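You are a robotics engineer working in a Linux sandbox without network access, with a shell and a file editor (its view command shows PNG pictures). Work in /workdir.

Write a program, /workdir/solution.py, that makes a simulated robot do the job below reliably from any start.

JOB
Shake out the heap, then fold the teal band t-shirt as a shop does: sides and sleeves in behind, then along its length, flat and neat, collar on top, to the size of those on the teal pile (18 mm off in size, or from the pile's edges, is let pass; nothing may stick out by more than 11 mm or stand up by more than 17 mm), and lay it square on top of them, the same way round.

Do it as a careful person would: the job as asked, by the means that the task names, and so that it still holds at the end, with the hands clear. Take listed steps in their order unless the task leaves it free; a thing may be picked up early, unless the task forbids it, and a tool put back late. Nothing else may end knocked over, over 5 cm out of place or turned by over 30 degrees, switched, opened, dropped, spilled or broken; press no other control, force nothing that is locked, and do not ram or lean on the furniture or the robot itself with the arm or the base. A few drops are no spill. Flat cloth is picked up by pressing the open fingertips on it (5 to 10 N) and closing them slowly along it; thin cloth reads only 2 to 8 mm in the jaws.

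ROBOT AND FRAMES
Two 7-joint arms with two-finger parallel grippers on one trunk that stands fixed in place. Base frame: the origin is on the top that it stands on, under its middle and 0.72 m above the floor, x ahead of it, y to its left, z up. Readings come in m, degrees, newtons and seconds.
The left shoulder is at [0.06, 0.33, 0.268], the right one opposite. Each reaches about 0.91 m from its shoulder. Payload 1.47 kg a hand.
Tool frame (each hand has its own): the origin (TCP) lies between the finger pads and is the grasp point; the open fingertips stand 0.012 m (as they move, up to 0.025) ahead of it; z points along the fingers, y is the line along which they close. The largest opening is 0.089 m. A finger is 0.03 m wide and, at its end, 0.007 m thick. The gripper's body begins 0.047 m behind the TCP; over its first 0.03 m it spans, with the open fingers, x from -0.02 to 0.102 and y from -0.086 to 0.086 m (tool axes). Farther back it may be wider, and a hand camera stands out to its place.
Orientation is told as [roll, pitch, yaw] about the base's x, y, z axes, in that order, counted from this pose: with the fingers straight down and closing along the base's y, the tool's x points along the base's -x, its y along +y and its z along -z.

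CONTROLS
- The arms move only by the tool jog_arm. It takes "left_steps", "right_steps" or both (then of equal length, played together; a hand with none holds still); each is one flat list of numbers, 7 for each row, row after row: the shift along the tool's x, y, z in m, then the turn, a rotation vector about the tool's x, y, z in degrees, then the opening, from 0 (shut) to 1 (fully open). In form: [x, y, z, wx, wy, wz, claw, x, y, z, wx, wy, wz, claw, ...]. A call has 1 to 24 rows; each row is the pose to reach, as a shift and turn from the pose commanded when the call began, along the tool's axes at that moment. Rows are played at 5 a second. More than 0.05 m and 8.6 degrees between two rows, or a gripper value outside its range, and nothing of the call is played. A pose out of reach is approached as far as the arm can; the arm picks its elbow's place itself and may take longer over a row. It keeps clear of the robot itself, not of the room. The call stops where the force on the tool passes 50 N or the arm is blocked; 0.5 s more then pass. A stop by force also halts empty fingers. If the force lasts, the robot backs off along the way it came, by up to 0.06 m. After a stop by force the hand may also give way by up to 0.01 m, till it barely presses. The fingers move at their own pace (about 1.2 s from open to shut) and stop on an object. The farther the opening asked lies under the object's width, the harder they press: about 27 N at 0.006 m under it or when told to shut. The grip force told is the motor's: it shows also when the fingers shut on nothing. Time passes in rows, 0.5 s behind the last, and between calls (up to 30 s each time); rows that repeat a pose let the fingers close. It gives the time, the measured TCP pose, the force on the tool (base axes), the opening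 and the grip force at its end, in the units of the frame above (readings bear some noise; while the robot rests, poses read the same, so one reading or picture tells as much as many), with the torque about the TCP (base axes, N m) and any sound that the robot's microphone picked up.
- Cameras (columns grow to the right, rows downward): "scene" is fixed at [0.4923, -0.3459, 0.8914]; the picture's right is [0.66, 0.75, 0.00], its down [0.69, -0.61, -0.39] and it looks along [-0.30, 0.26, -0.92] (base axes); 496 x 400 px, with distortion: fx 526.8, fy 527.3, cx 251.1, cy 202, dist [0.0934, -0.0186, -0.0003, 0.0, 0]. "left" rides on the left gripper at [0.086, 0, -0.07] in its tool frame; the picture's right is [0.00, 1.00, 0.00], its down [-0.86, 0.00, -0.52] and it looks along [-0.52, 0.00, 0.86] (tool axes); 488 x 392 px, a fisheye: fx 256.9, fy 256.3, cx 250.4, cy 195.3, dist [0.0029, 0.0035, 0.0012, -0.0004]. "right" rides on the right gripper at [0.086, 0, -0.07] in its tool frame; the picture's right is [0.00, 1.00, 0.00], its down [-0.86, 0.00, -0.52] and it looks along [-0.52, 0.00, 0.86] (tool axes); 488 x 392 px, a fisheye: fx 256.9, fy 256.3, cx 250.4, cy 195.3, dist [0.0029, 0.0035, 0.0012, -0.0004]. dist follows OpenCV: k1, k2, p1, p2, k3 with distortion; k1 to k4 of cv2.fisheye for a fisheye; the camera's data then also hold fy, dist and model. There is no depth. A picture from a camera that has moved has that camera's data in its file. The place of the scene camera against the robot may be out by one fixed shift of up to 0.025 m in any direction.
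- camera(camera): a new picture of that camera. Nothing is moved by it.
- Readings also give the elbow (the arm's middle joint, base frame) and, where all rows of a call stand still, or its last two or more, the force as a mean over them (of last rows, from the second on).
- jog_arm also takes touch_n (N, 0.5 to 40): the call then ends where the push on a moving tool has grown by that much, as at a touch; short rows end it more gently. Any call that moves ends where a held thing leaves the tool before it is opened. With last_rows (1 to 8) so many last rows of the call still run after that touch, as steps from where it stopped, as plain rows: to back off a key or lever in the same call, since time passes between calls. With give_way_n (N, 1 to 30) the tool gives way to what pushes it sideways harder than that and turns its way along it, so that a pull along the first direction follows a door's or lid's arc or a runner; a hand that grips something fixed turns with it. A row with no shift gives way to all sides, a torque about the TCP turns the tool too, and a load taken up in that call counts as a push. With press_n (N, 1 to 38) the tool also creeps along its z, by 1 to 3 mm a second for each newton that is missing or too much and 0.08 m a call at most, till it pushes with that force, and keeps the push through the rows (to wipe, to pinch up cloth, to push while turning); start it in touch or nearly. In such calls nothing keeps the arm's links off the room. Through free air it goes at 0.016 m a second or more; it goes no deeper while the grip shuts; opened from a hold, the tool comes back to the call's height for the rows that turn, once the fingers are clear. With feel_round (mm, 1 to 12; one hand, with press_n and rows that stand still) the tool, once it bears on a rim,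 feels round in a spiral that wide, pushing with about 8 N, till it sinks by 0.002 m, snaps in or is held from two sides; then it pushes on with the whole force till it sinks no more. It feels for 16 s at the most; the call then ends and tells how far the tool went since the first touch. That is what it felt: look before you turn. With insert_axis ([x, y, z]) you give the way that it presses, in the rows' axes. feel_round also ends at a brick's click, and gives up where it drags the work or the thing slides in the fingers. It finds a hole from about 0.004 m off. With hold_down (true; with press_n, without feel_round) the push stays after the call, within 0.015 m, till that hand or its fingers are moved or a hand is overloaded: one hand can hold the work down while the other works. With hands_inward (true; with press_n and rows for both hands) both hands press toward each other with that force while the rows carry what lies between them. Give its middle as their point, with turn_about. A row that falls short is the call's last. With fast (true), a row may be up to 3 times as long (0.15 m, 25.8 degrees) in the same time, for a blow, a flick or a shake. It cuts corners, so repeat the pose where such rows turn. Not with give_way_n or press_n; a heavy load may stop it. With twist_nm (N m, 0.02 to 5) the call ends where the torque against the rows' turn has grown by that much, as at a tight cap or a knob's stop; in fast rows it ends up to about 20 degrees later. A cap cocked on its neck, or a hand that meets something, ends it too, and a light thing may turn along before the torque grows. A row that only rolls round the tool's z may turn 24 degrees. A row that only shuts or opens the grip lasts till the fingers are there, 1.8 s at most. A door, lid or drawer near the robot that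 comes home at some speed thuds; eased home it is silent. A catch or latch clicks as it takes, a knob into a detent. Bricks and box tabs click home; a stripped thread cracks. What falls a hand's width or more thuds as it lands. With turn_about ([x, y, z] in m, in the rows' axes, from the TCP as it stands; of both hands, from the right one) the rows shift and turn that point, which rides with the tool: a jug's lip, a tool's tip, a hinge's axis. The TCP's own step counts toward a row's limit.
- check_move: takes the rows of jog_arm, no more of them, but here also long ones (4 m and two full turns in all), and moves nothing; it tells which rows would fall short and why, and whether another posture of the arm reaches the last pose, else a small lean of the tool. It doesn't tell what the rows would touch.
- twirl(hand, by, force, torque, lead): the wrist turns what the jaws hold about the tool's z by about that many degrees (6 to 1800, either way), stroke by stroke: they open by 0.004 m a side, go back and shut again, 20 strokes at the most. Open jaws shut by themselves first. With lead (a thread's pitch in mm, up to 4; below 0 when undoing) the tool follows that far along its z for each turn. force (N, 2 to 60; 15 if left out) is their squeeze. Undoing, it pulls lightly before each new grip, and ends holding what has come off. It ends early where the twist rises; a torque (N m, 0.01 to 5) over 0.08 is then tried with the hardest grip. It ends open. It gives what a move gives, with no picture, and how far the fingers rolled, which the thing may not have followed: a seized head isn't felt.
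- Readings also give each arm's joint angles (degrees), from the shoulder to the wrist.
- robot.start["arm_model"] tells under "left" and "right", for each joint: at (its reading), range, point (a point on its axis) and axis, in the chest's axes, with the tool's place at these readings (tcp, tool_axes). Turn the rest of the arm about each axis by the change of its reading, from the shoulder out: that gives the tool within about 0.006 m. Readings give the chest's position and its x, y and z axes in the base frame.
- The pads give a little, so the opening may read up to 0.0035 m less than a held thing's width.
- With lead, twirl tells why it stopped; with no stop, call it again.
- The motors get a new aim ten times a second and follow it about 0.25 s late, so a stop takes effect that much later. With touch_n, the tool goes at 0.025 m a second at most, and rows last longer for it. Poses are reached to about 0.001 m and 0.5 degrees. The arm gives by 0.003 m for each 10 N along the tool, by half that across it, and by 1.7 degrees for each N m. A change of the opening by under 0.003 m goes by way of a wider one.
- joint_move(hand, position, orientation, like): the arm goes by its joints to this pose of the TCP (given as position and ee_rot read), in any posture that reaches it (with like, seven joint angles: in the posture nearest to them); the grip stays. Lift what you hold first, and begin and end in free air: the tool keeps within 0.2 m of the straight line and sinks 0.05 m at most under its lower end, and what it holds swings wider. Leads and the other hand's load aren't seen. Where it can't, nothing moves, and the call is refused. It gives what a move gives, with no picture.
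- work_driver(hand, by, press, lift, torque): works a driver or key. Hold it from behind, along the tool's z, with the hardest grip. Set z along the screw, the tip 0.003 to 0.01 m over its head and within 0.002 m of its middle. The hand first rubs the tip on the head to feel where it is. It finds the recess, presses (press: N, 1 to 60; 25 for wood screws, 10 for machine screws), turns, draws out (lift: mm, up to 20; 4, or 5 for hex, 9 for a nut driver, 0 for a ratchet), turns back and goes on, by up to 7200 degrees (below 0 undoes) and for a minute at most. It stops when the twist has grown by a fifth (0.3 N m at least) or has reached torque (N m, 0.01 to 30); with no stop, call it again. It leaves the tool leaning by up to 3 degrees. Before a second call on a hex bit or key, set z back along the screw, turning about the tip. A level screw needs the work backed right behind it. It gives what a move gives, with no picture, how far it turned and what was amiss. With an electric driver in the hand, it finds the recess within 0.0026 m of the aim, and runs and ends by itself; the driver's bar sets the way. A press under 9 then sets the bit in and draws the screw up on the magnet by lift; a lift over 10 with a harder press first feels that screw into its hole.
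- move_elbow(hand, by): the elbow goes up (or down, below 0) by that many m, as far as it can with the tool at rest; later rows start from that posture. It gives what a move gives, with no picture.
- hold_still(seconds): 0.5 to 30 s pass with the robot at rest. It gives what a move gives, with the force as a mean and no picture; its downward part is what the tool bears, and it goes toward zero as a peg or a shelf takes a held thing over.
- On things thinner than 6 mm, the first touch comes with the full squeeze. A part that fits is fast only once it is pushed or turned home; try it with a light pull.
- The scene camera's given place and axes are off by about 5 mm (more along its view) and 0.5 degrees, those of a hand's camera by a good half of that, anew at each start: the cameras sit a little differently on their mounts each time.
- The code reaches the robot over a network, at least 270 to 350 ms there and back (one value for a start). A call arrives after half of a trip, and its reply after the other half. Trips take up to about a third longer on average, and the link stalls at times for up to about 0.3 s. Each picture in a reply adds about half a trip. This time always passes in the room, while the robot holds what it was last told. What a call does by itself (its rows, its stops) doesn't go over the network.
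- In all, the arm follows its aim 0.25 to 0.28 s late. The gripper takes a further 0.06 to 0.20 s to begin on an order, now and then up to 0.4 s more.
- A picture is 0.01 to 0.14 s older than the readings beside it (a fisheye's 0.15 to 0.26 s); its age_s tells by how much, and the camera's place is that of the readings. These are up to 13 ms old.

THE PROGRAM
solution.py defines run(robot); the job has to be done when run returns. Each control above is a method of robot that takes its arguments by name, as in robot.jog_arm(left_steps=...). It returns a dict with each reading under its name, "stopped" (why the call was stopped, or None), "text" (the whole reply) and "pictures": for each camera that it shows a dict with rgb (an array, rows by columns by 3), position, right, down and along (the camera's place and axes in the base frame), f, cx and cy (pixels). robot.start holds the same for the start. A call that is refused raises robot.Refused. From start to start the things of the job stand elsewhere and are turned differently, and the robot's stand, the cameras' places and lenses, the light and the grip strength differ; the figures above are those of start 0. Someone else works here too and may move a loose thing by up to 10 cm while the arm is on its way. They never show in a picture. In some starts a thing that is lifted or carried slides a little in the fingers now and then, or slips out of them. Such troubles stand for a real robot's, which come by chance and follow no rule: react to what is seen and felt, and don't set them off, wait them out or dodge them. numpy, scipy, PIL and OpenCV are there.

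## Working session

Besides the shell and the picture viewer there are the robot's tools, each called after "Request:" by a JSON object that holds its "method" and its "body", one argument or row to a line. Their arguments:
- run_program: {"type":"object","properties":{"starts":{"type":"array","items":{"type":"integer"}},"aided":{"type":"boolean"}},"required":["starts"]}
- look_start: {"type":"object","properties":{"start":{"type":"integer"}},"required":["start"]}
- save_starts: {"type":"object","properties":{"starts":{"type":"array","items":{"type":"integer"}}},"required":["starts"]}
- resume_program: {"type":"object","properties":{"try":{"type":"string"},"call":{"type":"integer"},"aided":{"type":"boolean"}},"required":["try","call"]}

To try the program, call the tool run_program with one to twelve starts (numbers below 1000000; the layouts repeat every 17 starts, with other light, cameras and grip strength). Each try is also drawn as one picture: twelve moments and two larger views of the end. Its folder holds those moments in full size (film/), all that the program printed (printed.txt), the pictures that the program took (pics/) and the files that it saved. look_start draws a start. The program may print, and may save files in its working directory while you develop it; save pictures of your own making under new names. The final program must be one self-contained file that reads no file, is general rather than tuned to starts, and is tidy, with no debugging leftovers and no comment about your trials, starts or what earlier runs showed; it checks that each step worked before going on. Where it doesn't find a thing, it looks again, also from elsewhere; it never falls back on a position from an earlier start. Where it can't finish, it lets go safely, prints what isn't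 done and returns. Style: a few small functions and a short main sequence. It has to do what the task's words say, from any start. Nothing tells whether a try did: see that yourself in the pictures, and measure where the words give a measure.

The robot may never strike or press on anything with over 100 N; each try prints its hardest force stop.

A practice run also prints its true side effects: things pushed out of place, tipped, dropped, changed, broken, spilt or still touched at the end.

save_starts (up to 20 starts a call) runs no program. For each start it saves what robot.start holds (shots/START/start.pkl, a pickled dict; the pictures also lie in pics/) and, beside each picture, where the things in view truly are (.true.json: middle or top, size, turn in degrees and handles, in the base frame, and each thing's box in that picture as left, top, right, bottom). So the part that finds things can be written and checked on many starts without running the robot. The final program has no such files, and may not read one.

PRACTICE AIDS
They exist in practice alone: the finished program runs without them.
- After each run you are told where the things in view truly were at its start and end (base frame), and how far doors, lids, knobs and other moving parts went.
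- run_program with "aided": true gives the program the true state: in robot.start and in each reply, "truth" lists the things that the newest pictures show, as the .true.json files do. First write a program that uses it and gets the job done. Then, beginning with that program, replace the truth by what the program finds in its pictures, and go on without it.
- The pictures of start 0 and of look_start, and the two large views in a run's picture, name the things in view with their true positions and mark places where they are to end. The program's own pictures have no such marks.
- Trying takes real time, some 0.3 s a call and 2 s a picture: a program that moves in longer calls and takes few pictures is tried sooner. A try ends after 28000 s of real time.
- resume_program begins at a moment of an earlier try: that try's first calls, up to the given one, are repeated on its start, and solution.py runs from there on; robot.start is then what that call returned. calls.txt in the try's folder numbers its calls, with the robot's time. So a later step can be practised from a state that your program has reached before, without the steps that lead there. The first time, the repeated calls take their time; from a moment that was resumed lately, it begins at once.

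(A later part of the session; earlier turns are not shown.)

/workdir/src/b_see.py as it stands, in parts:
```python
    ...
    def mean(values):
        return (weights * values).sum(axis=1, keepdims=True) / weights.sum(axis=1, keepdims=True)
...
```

View /workdir/view/a.png

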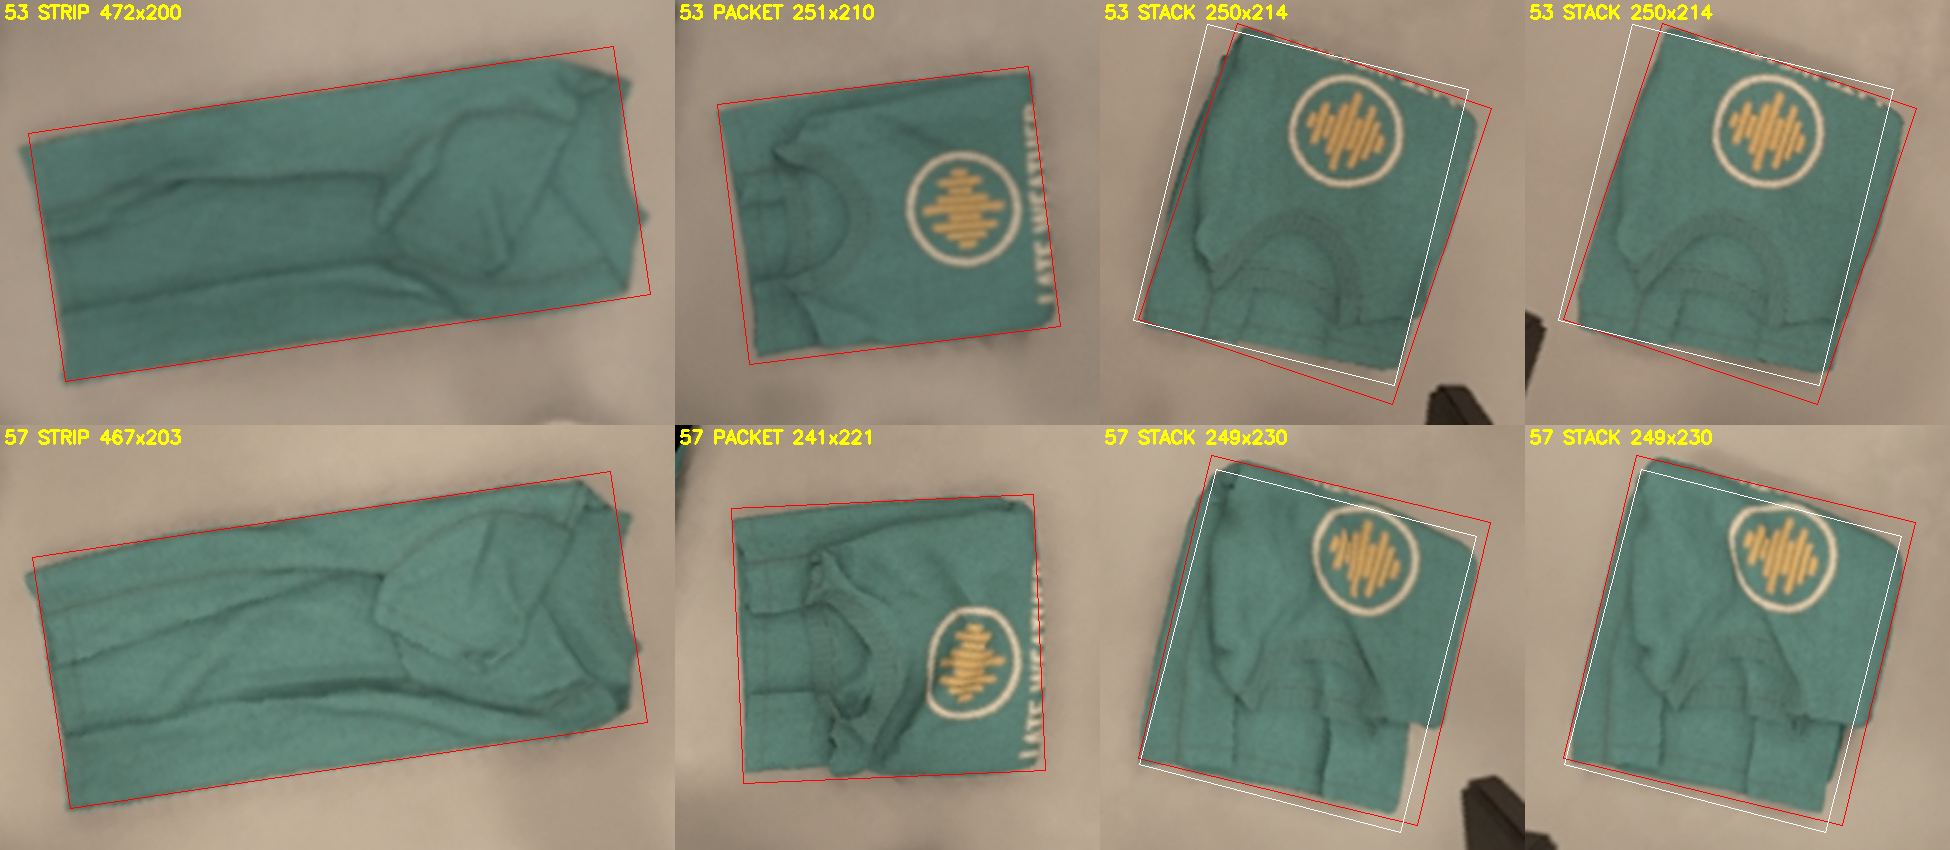

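```bash
cd /workdir; for s in 57 58; do tac runs/023_start$s/log.txt | awk '/^STRIP/{f=1} f' | sed '/^SIDE/q' | tac | grep -E "jog|^[A-Z]{4}" | sed -E 's/F\[[^]]*\]//g; s/^ +\[ *[0-9]+\] //' | cut -c1-210 | tail -9; done; python3 - <<'EOF'
import re,glob,json,numpy as np
T={0:(.367,.267,93),1:(.412,.301,95),2:(.371,.262,76),4:(.358,.209,105),5:(.417,.356,111),6:(.423,.336,74),7:(.455,.291,80),8:(.441,.348,82),9:(.54,.341,106),10:(.544,.263,107),11:(.317,.296,74),12:(.345,.251,99),13:(.541,.345,107),14:(.557,.3,97),15:(.536,.32,111),16:(.319,.206,75)}
E=[]
for d in sorted(glob.glob('runs/023_start*')):
    s=int(d.split('start')[1]); l=next(l for l in open(d+'/log.txt') if l.startswith('ROOM')); p=eval(l[l.index('{'):]); t=T[s%17]
    e=p['centre']-complex(*t[:2]); E.append(e); print(s,np.round(e*1e3,1),round(np.angle(p['axis'],deg=True)+90-t[2],1),l[:45])
print(np.mean(E),np.std(np.real(E)),np.std(np.imag(E)))
EOF
```

```text
t=246.8 #79 jog_arm 15   L [0.2953, 0.325, 0.4197]  w88.7 q[-7, -52, 4, 128, 4, 93, -4] R [0.3643, -0.1344, 0.505]  w89.0 q[-50, -45, 38, 96, 39, 108, -36]
SEEN area 0.136 up False {'cost': 0.0112, 'sign': -1, 'axis': (-0.1226+0.9925j), 'out': (0.9925+0.1226j), 'neck': (0.3525-0.3135j), 'top_axis': (-0.0986+0.9951j), 'hem': (0.464+0.1738j), 'low_axis': (-0.0943+0.
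FOLD
t=251.8 #81 jog_arm 17   L [0.458, 0.1475, 0.0264]  w40.8 q[17, 16, 8, 136, -4, 29, -54] R [0.5826, -0.1623, 0.0291]  w40.3 q[-118, -45, 130, 107, 45, 51, -110]
t=254.1 #82 jog_arm 3 {'press_n': 7}  L [0.458, 0.1468, 0.0269]  w2.9 q[17, 16, 8, 136, -4, 29, -54] R [0.5836, -0.1623, 0.027]  w2.8 q[-118, -45, 130, 107, 46, 50, -110]
t=257.5 #83 jog_arm 11   L [0.3341, 0.1351, 0.0325]  w2.9 q[14, -2, 22, 160, -78, 17, 30] R [0.3179, -0.2006, 0.0346]  w2.8 q[-119, 14, 138, 169, -60, 18, -22]
t=260.0 #84 jog_arm 5   L [0.3237, 0.1518, 0.0943]  w35.6 q[27, -24, 13, 170, -40, 22, -6] R [0.3027, -0.2244, 0.0955]  w35.6 q[-123, 44, 142, 174, -52, 43, -35]
t=263.9 #85 jog_arm 15   L [0.2928, 0.3282, 0.4238]  w88.8 q[14, -53, -6, 127, -7, 95, 10] R [0.3647, -0.1327, 0.5]  w88.9 q[-115, 28, 160, 100, -12, 93, 11]
STRIP {'centre': (0.3307-0.0735j), 'axis': (-0.1478+0.989j), 'length': 0.4671, 'width': 0.2028} beyond 0.0081 fill 0.985 [197, 201, 201, 202, 201, 202, 198]
t=297.7 #97 jog_arm 15   L [0.2958, 0.3293, 0.4252]  w88.3 q[9, -52, -4, 127, -4, 94, 6] R [0.3654, -0.1738, 0.5021]  w88.8 q[-47, -44, 34, 99, 35, 106, -33]
SEEN area 0.142 up False {'cost': 0.0053, 'sign': -1, 'axis': (-0.124+0.9923j), 'out': (0.9923+0.124j), 'neck': (0.3435-0.3592j), 'top_axis': (-0.1134+0.9936j), 'hem': (0.4579+0.1439j), 'low_axis': (-0.1589+0.9
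FOLD
t=302.6 #99 jog_arm 17   L [0.4508, 0.1225, 0.0309]  w40.5 q[33, 16, -5, 134, 2, 30, -56] R [0.5952, -0.2011, 0.0268]  w40.1 q[-29, 44, 48, 106, -43, 50, -57]
t=305.1 #100 jog_arm 3 {'press_n': 7}  L [0.4517, 0.1217, 0.0271]  w3.1 q[33, 16, -4, 134, 2, 30, -56] R [0.5962, -0.2007, 0.0268]  w2.3 q[-29, 44, 48, 106, -43, 49, -57]
t=308.8 #101 jog_arm 13   L [0.3333, 0.1077, 0.0334]  w3.1 q[40, 0, 1, 157, -75, 19, 30] R [0.2935, -0.2428, 0.0364]  w2.3 q[-115, 24, 128, 171, -49, 33, -39]
t=311.6 #102 jog_arm 5   L [0.3233, 0.1262, 0.0927]  w35.3 q[44, -18, -1, 165, -51, 25, 5] R [0.2785, -0.2641, 0.0956]  w36.0 q[-127, 48, 141, 173, -42, 56, -47]
t=315.5 #103 jog_arm 15   L [0.2947, 0.3302, 0.422]  w89.0 q[26, -54, -11, 127, -12, 96, 16] R [0.3663, -0.1722, 0.5028]  w88.9 q[-120, 31, 161, 101, -13, 95, 12]
STRIP {'centre': (0.327-0.1113j), 'axis': (-0.1305+0.9914j), 'length': 0.48, 'width': 0.1983} beyond 0.0058 fill 0.984 [199, 199, 198, 197, 196, 194, 191]
51 (2.1+1.7j) 0.5 ROOM far=0.5560 right=-0.4320 middle=-0.1211 
52 (-3+1.2j) 0.5 ROOM far=0.6470 right=-0.3780 middle=-0.0915 
53 (3.1-2j) 0.0 ROOM far=0.6000 right=-0.4300 middle=-0.1488 
55 (1.2+3.5j) 0.5 ROOM far=0.6040 right=-0.5270 middle=-0.1987 
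56 (6.4+0.7j) 0.5 ROOM far=0.6480 right=-0.3800 middle=-0.0630 
57 (6.6+4.8j) 0.5 ROOM far=0.6500 right=-0.3800 middle=-0.0704 
58 (5.7+0.6j) 0.5 ROOM far=0.6850 right=-0.4320 middle=-0.1095 
59 (5.3+1j) 0.5 ROOM far=0.6540 right=-0.3860 middle=-0.0485 
61 (0.7+4.3j) 0.5 ROOM far=0.6880 right=-0.4340 middle=-0.1469 
62 (1.2-0.9j) 0.0 ROOM far=0.5500 right=-0.4280 middle=-0.1169 
63 (4.3+4.7j) 0.5 ROOM far=0.5520 right=-0.4280 middle=-0.1454 
67 (6.9+2.2j) -0.5 ROOM far=0.5540 right=-0.4800 middle=-0.2030 
(0.0033749999999999935+0.0018166666666666678j) 0.002899748552317374 0.0020835999829355066
```

```bash
cd /workdir; ls; ls dev src; wc -l src/*.py; cp -r src dev/src_v023 2>/dev/null; cat src/a_arms.py
```

```text
dev
pics
runs
shots
solution.py
src
start0
view
dev:
acts.py
big.py
brief.py
build.sh
c1.py
cal2.py
cal3.py
chair.py
data.py
dry.py
ev.py
fake.py
fin.py
height.py
kin.py
last.py
lg.py
lib0.py
lib1.py
m1.py
m2.py
mont.py
ortho.py
ov.py
pile_t.py
pinches.py
sheet.py
spans.py
src_tuck
src_v019
src_v022
states.py
stk.py
tail.py
util.py
x1.py
x2.py
x3.py
x4.py
zoom.py

src:
a_arms.py
b_see.py
c_act.py
d_main.py
y_var.py
z_debug.py
  141 src/a_arms.py
  201 src/b_see.py
  405 src/c_act.py
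   36 src/d_main.py
    3 src/y_var.py
   87 src/z_debug.py
  873 total
"""Shake out a heaped t-shirt, fold it as a shop does and lay it on the pile.

Points and directions on the table are complex numbers: x + iy in the base frame.
"""
from contextlib import suppress
from itertools import combinations, count, product
from types import SimpleNamespace

import cv2
import numpy as np
from scipy import ndimage
from scipy.spatial.transform import Rotation as Rot

HANDS = ("left", "right")
SIDE = {"left": 1, "right": -1}
SHOULDER = {hand: 0.06 + 0.33j * SIDE[hand] for hand in HANDS}
UP = np.array([0.0, 0.0, 1.0])
TIP = 0.0245                      # the nearly shut fingertips, ahead of the TCP
WIDTH, LENGTH, PILE_TOP = 0.215, 0.244, 0.041
LEEWAY, STICK_OUT = 0.018, 0.011
STRIP = 0.202                     # between the side creases; the layers widen it again
FOLD = 0.115                      # from the shirt's middle to where a side is pinched for its crease
LAST_ATTEMPT, LAST_SPREAD = 800, 1100     # seconds after which these are not begun any more


class Setback(Exception):
    """A step did not work; the shirt has to be put down and looked at again."""


# ---------------------------------------------------------------- moving

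def unit(z):
    return z / abs(z)


def xyz(p, z=0.0):
    return np.array([p.real, p.imag, z])


def upright(heading):
    """The tool with its fingers straight down and its camera toward heading."""
    return Rot.from_euler("xz", [np.pi, np.angle(heading)])


def pose(hand, p, z, heading=None, lean=0j, claw=None):
    """The fingertips at p and height z. They lean by lean (degrees), and to or from the shoulder as the reach asks."""
    out = unit(p - SHOULDER[hand])
    tilts = lean + np.array(sorted(range(-35, 66), key=abs)) * out
    turns = Rot.from_rotvec(xyz(-1j) * tilts.real[:, None] + xyz(1) * tilts.imag[:, None], degrees=True)
    wrist = xyz(p - SHOULDER[hand], z - 0.268) + turns.apply((0.247 + TIP) * UP - 0.076 * xyz(out))
    far = np.linalg.norm(wrist, axis=1)
    turn = turns[int(np.max([far - 0.62, 0.17 - far, 0.11 - wrist @ xyz(out), 0 * far], axis=0).argmin())]
    twist = 0 if heading is None else np.clip(np.angle(heading / out), -2.5, 2.5)
    return xyz(p, z) + TIP * turn.apply(UP), turn * upright(out * np.exp(1j * twist)), claw


class Arms:
    """Keeps the commanded poses and turns goals in the base frame into rows."""

    def __init__(self, robot):
        self.robot, self.now = robot, dict(robot.start)
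        self.pos, self.rot, self.claw = {}, {}, {}
        for hand in HANDS:
            self.sync(hand)
            self.claw[hand] = 0.0 if self.now[hand + "_grasp_force"] > 5 else 1.0

    def sync(self, hand):
        push = self.now[hand + "_wrist_force"][2]
        self.pos[hand] = np.array(self.now[hand + "_position"]) - UP * 0.0003 * push * (push > 2)
        self.rot[hand] = Rot.from_euler("xyz", self.now[hand + "_ee_rot"], degrees=True) * upright(-1)

    def tips(self, hand):
        return self.pos[hand] + self.rot[hand].apply(TIP * UP)

    def at(self, hand):
        return complex(*self.tips(hand)[:2])

    def heading(self, hand):
        return unit(complex(*self.rot[hand].apply([1, 0, 0])[:2]))

    def raised(self, hand, z=0.27):
        return pose(hand, self.at(hand), z, self.heading(hand)) if self.tips(hand)[2] < z else ()

    def holds(self, hand):
        return self.claw[hand] == 0 and self.now[hand + "_grip_width"] > 0.001

    def call(self, control, **arguments):
        try:
            self.now.update(getattr(self.robot, control)(**arguments))
        except self.robot.Refused as why:
            raise Setback(str(why)) from None

    def play(self, rows, **options):
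        """rows: for each hand, a (position, rotation, claw) for each row."""
        for first in range(0, len(next(iter(rows.values()))), 24):
            part = {hand: poses[first:first + 24] for hand, poses in rows.items()}
            steps = {}
            for hand, poses in part.items():
                back = self.rot[hand].inv()
                steps[hand + "_steps"] = [float(v) for p, r, claw in poses for v in
                                          (*back.apply(p - self.pos[hand]), *(back * r).as_rotvec(degrees=True), claw)]
            self.call("jog_arm", **steps, **options)
            stopped = self.now["stopped"]
            for hand, poses in part.items():
                self.pos[hand], self.rot[hand], self.claw[hand] = poses[-1]
                short = np.linalg.norm(self.pos[hand] - self.now[hand + "_position"])
                if stopped or "press_n" in options or short > 0.008:
                    self.sync(hand)
                if short > 0.03 and not options:
                    stopped = stopped or f"the {hand} hand fell short"
            if stopped and "touch_n" in options and "as was asked" in stopped:
                return
            if stopped:
                raise Setback(stopped)

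    def go(self, goals, step=0.045, **options):
        """goals: for each hand, a list of (position, rotation, claw); what is None or left out stays."""
        rows = {hand: [(self.pos[hand], self.rot[hand], self.claw[hand])] for hand in goals}
        for k in range(max(map(len, goals.values()))):
            legs = {}
            for hand, way in goals.items():
                old = rows[hand][-1]
                goal = (*(way[k] if k < len(way) else ()), None, None, None)
                p, r, claw = (o if g is None else g for g, o in zip(goal, old))
                legs[hand] = old, p - old[0], (old[1].inv() * r).as_rotvec(), claw
            n = max(int(np.ceil(max(np.linalg.norm(shift) / step, np.linalg.norm(spin) / 0.145, 1)))
                    for _, shift, spin, _ in legs.values())
            for hand, (old, shift, spin, claw) in legs.items():
                rows[hand] += [(old[0] + shift * t, old[1] * Rot.from_rotvec(spin * t), claw) for t in np.arange(1, n + 1) / n]
        self.play({hand: poses[1:] for hand, poses in rows.items()}, **options)

    def swing(self, hand, goal):
        """Goes by the joints, into the posture that leaves the wrist free to turn both ways."""
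        azimuth = np.angle(complex(*goal[0][:2]) - SHOULDER[hand], deg=True)
        self.call("joint_move", hand=hand, position=goal[0].tolist(), like=[float(-SIDE[hand] * azimuth), 0, 0, 90, 0, 70, 0],
                  orientation=(goal[1] * upright(-1).inv()).as_euler("xyz", degrees=True).tolist())
        self.sync(hand)

    def picture(self, camera):
        return self.robot.camera(camera=camera)["pictures"][camera]
```

```bash
cd /workdir; cat src/b_see.py
```

```text
# ---------------------------------------------------------------- seeing

CELL, CORNER = 0.002, 0.85 + 0.65j
GRID = CORNER - CELL * (np.arange(450)[:, None] + 1j * np.arange(660))

# The flat shirt, from the middle of its neck: real toward the hem, imaginary across.
NECK, SLEEVE, HEM = 0.055j, 0.118 + 0.27j, 0.48 + 0.174j
TOP_EDGE = np.array([0.018 - 0.094j, 0.008 - 0.07j, -NECK, 0.011 - 0.03j, 0.015, 0.011 + 0.03j, NECK,
                     0.008 + 0.07j, 0.045 + 0.165j, SLEEVE, 0.19 + 0.226j])
NOTCH = np.r_[TOP_EDGE[:8], TOP_EDGE[0].conjugate()]
HEM_CORNER = np.array([HEM - 0.12, HEM, HEM - 0.12j])


def from_above(pic, z):
    """The fisheye picture laid on GRID at height z."""
    rays = np.dstack([GRID.real, GRID.imag, np.full(GRID.shape, z)]) - pic["position"]
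    x, y, depth = (rays @ pic[axis] for axis in ("right", "down", "along"))
    r = np.hypot(x, y) + 1e-12
    t = np.arctan2(r, depth)
    scale = t * np.polyval([*pic["dist"][3::-1], 1], t * t) / r
    return cv2.remap(pic["rgb"], (x * scale * pic["f"] + pic["cx"]).astype("f4"),
                     (y * scale * pic["fy"] + pic["cy"]).astype("f4"), cv2.INTER_LINEAR)


def greenness(pic, z):
    """Green against red, counted from the table's: about 0.56 on the shirt, 0.8 on the pile; nan where unseen."""
    rgb = from_above(pic, z)
    red, green, _ = np.moveaxis(np.log(cv2.GaussianBlur(rgb, (0, 0), 0.7) + 4.0), -1, 0)
    seen = ndimage.binary_erosion(rgb.any(axis=2), iterations=2)
    near = seen & (abs(GRID.real - 0.33) < 0.18) & (abs(GRID.imag) < 0.4)
    bright = near & (red >= np.percentile(red[near], 75))
    return np.where(seen, green - red - np.median((green - red)[bright]), np.nan)


def largest(mask):
    labels, count = ndimage.label(mask)
    return labels == 1 + np.bincount(labels.ravel(), minlength=2)[1:].argmax() if count else mask


def hull(mask):
    filled = np.zeros(mask.shape, "u1")
    if mask.any():
        cv2.fillConvexPoly(filled, cv2.convexHull(cv2.findNonZero(mask.astype("u1"))), 1)
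    return filled > 0


def pile_patch(green):
    """The cells where the pile shows."""
    shirt = ndimage.binary_opening((green > 0.35) & (green < 0.66), iterations=6)
    return hull(largest(ndimage.binary_opening(green > 0.7, iterations=3))) & ~shirt


def inside(mask, p):
    cell = (CORNER - np.asarray(p)) / CELL
    return mask[np.clip(np.rint(cell.real).astype(int), 0, mask.shape[0] - 1),
                np.clip(np.rint(cell.imag).astype(int), 0, mask.shape[1] - 1)]


def resample(line):
    way = np.r_[0, np.cumsum(abs(np.diff(line)))]
    return np.interp(np.arange(0, way[-1], 0.004), way, line)


def outline(mask):
    """The edge of the mask, clockwise."""
    col, row = max(cv2.findContours(mask.astype("u1"), cv2.RETR_EXTERNAL, cv2.CHAIN_APPROX_NONE)[0], key=len)[:, 0].T
    edge = ndimage.gaussian_filter1d(GRID[row, col], 1.5, mode="wrap")
    if (edge.conj() * np.roll(edge, -1)).imag.sum() > 0:
        edge = edge[::-1]
    return resample(np.r_[edge, edge[0]])


def cloth(green, within, folded=False):
    """The largest teal thing: its mask, outline, area, and the places where its print shows."""
    teal = within & (green > 0.2) & ndimage.binary_dilation(green > 0.35, iterations=2)
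    mask = ndimage.binary_closing(teal, iterations=2) | teal
    mask = largest(ndimage.binary_opening(ndimage.binary_fill_holes(mask), iterations=1))
    if folded:
        mask = hull(mask)
    if mask.sum() * CELL ** 2 < 0.005:
        return None
    ink = ndimage.binary_erosion(mask, iterations=4) & ~teal
    return SimpleNamespace(mask=mask, edge=outline(mask), area=mask.sum() * CELL ** 2, ink=GRID[ink],
                           face_up=ink.sum() * CELL ** 2 > 0.0008)


def rectangle(thing, long_side=None):
    """The rectangle round a thing: centre, axis (toward its print's side), length and width."""
    axes = np.exp(1j * np.radians(np.arange(0, 90, 0.5)))
    local = thing.edge[None] / axes[:, None]
    axis = axes[(np.ptp(local.real, axis=1) * np.ptp(local.imag, axis=1)).argmin()]
    toward = thing.ink.mean() - thing.edge.mean() if long_side is None else long_side
    axis = max(axis * 1j ** np.arange(4), key=lambda a: (toward / a).real)
    local = thing.edge / axis
    (near, far), (right, left) = np.percentile(local.real, [3, 95]), np.percentile(local.imag, [7, 93])
    return SimpleNamespace(centre=axis * complex(near + far, right + left) / 2, axis=axis, length=far - near, width=left - right)


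def beyond(box, p):
    """How far p lies outside the box; below 0 inside it."""
    local = (p - box.centre) / box.axis
    return np.maximum(abs(local.real) - box.length / 2, abs(local.imag) - box.width / 2)


def match(edge, pattern, far):
    """Lays the pattern on the edge from each of its points, as far as the table goes: misfit, origin and axis of each."""
    pattern = resample(pattern)
    runs = edge[(np.arange(len(edge))[:, None] + np.arange(len(pattern))) % len(edge)]
    weights = np.cumprod(runs.real < far - 0.005, axis=1) + 1e-6

    def mean(values):
        return (weights * values).sum(axis=1, keepdims=True) / weights.sum(axis=1, keepdims=True)
    middles, shapes = mean(runs), pattern - mean(pattern)
    axes = unit(mean((runs - middles) * shapes.conj()))
    misfit = np.sqrt(mean(abs(runs - middles - axes * shapes) ** 2))[:, 0] + 0.02 * (1 - weights.mean(axis=1)) ** 2
    return misfit, (middles - axes * mean(pattern))[:, 0], axes[:, 0]


def fit_side(shirt, sign, far):
    """Where the neck, sleeve and hem corner of one side of the flat shirt fit the outline best, and at what cost."""
    def mirror(p):
        return p if sign > 0 else np.conj(p)
    (whole, *_), (notch, *_), (top, necks, top_axes), (low, origins, low_axes) = (
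        match(shirt.edge[::sign], mirror(pattern), far) for pattern in (TOP_EDGE, NOTCH, TOP_EDGE[:-2], HEM_CORNER))
    hems = origins + low_axes * mirror(HEM)
    gap = abs(hems - (necks + top_axes * mirror(HEM))[:, None])
    body = mirror((np.linspace(0.08, 0.3, 5)[:, None] + 1j * np.linspace(0, 0.14, 4)).ravel())
    bare = 1 - inside(shirt.mask, necks[:, None] + top_axes[:, None] * body).mean(axis=1)
    cost = (whole + 2 * notch + 0.02 * bare)[:, None] + 0.25 * low + 0.04 * gap + 0.004 * abs(np.angle(low_axes / top_axes[:, None]))
    i, j = np.unravel_index(cost.argmin(), cost.shape)
    i, j = (min((k + np.arange(-n, n + 1)) % len(low), key=misfit.__getitem__) for k, misfit, n in ((i, top, 4), (j, low, 8)))
    axis = unit((hems[j] - necks[i]) / mirror(HEM))
    return SimpleNamespace(
        cost=cost.min(), sign=sign, axis=axis, out=axis * 1j * sign, neck=necks[i], top_axis=top_axes[i],
        hem=hems[j], low_axis=low_axes[j], square=low[j] < 0.008,
        flat=top[i] < 0.004 and low[j] < 0.005 and abs(abs(hems[j] - necks[i]) - abs(HEM)) < 0.02,
        hem_left=is_left(hems[j], hems[j] - 0.43 * axis))


def find_side(shirt, far):
    """The side that shows best; rather the far one, and rather one whose hem is for the left hand."""
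    return min((fit_side(shirt, sign, far) for sign in (1, -1)), key=lambda s: s.cost - 0.004 * (s.out.real + s.hem_left))


def on_top_edge(side, p):
    """Where a point of the flat shirt's upper part lies."""
    return side.neck + side.top_axis * complex(p.real, p.imag * side.sign)


def is_left(p, q):
    """Whether p rather than q is for the left hand; on the right of the table that hand takes the farther."""
    return ((p - q) / (1j + max(-(p + q).imag, 0))).real > 0


def first_crease(shirt, side):
    """The line of the other side's fold, if that lies straight and where it belongs: a point and its direction."""
    local = (shirt.edge - side.neck) / side.axis
    along, across = local.real, local.imag * side.sign
    part = (across < -0.06) & (along > 0.07) & (along < HEM.real - 0.035)
    if part.sum() < 60:
        return None
    line = np.polyfit(along[part], across[part], 1)
    off = np.polyval(line, along) - across
    if abs(np.polyval(line, [0.04, HEM.real]) + STRIP / 2).max() > 0.014 or off.max() > 0.012 or off[part].min() < -0.012:
        return None
    return side.neck + side.out * line[1], unit(side.axis + side.out * line[0])


def entry(shirt, p, way, depth):
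    """The point that lies depth inside the cloth's edge, on the line through p along way."""
    line = p + way * np.arange(-0.06, 0.1, 0.001)
    return line[inside(shirt.mask, line).argmax()] + way * depth


def hold_spot(shirt, p, across, room):
    """The free place on the table nearest to p where both fingertips, closing along across, stand on cloth."""
    places = GRID[shirt.mask & (GRID.real < room.far - 0.02) & (GRID.imag > room.right + 0.04) & (beyond(room.pile, GRID) > 0.03)]
    if not len(places):
        raise Setback("the shirt lies out of reach")
    tips = across * np.array([0.026 + 0.006j, 0.026 - 0.006j, -0.026 + 0.006j, -0.026 - 0.006j, 0.012j, -0.012j])
    off = (~inside(shirt.mask, places[:, None] + tips)).sum(axis=1)
    return places[(abs(places - p) + 0.012 * off).argmin()]


def corner_pair(shirt, held):
    """Two corners of the outline with the cloth on one side of them, other than the two held last.

    A pair on the right tends to bring the neck to the right; after a short hold, which is one by the hem, a pair on the left.
    """
    edge, places = outline(hull(shirt.mask)), GRID[shirt.mask][::10]
    turn = -np.angle((np.roll(edge, -10) - edge) / (edge - np.roll(edge, 10)))
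    peaks = np.flatnonzero((turn == ndimage.maximum_filter1d(turn, 21, mode="wrap")) & (turn > 0.7))
    leftward = 1 if abs(held[0] - held[1]) < 0.36 else -1
    scores = {}
    for i, j in combinations(peaks, 2):
        p, q = edge[i], edge[j]
        share = (((places - p) / (q - p)).imag > 0).mean()
        if 0.26 < abs(p - q) < 0.57 and not all(min(abs(p - old), abs(q - old)) < 0.1 for old in held):
            scores[p, q] = min(turn[i], 1.7) + min(turn[j], 1.7) - 6 * min(share, 1 - share) + 2 * leftward * (p + q).imag
    return max(scores, key=scores.get, default=None)
```

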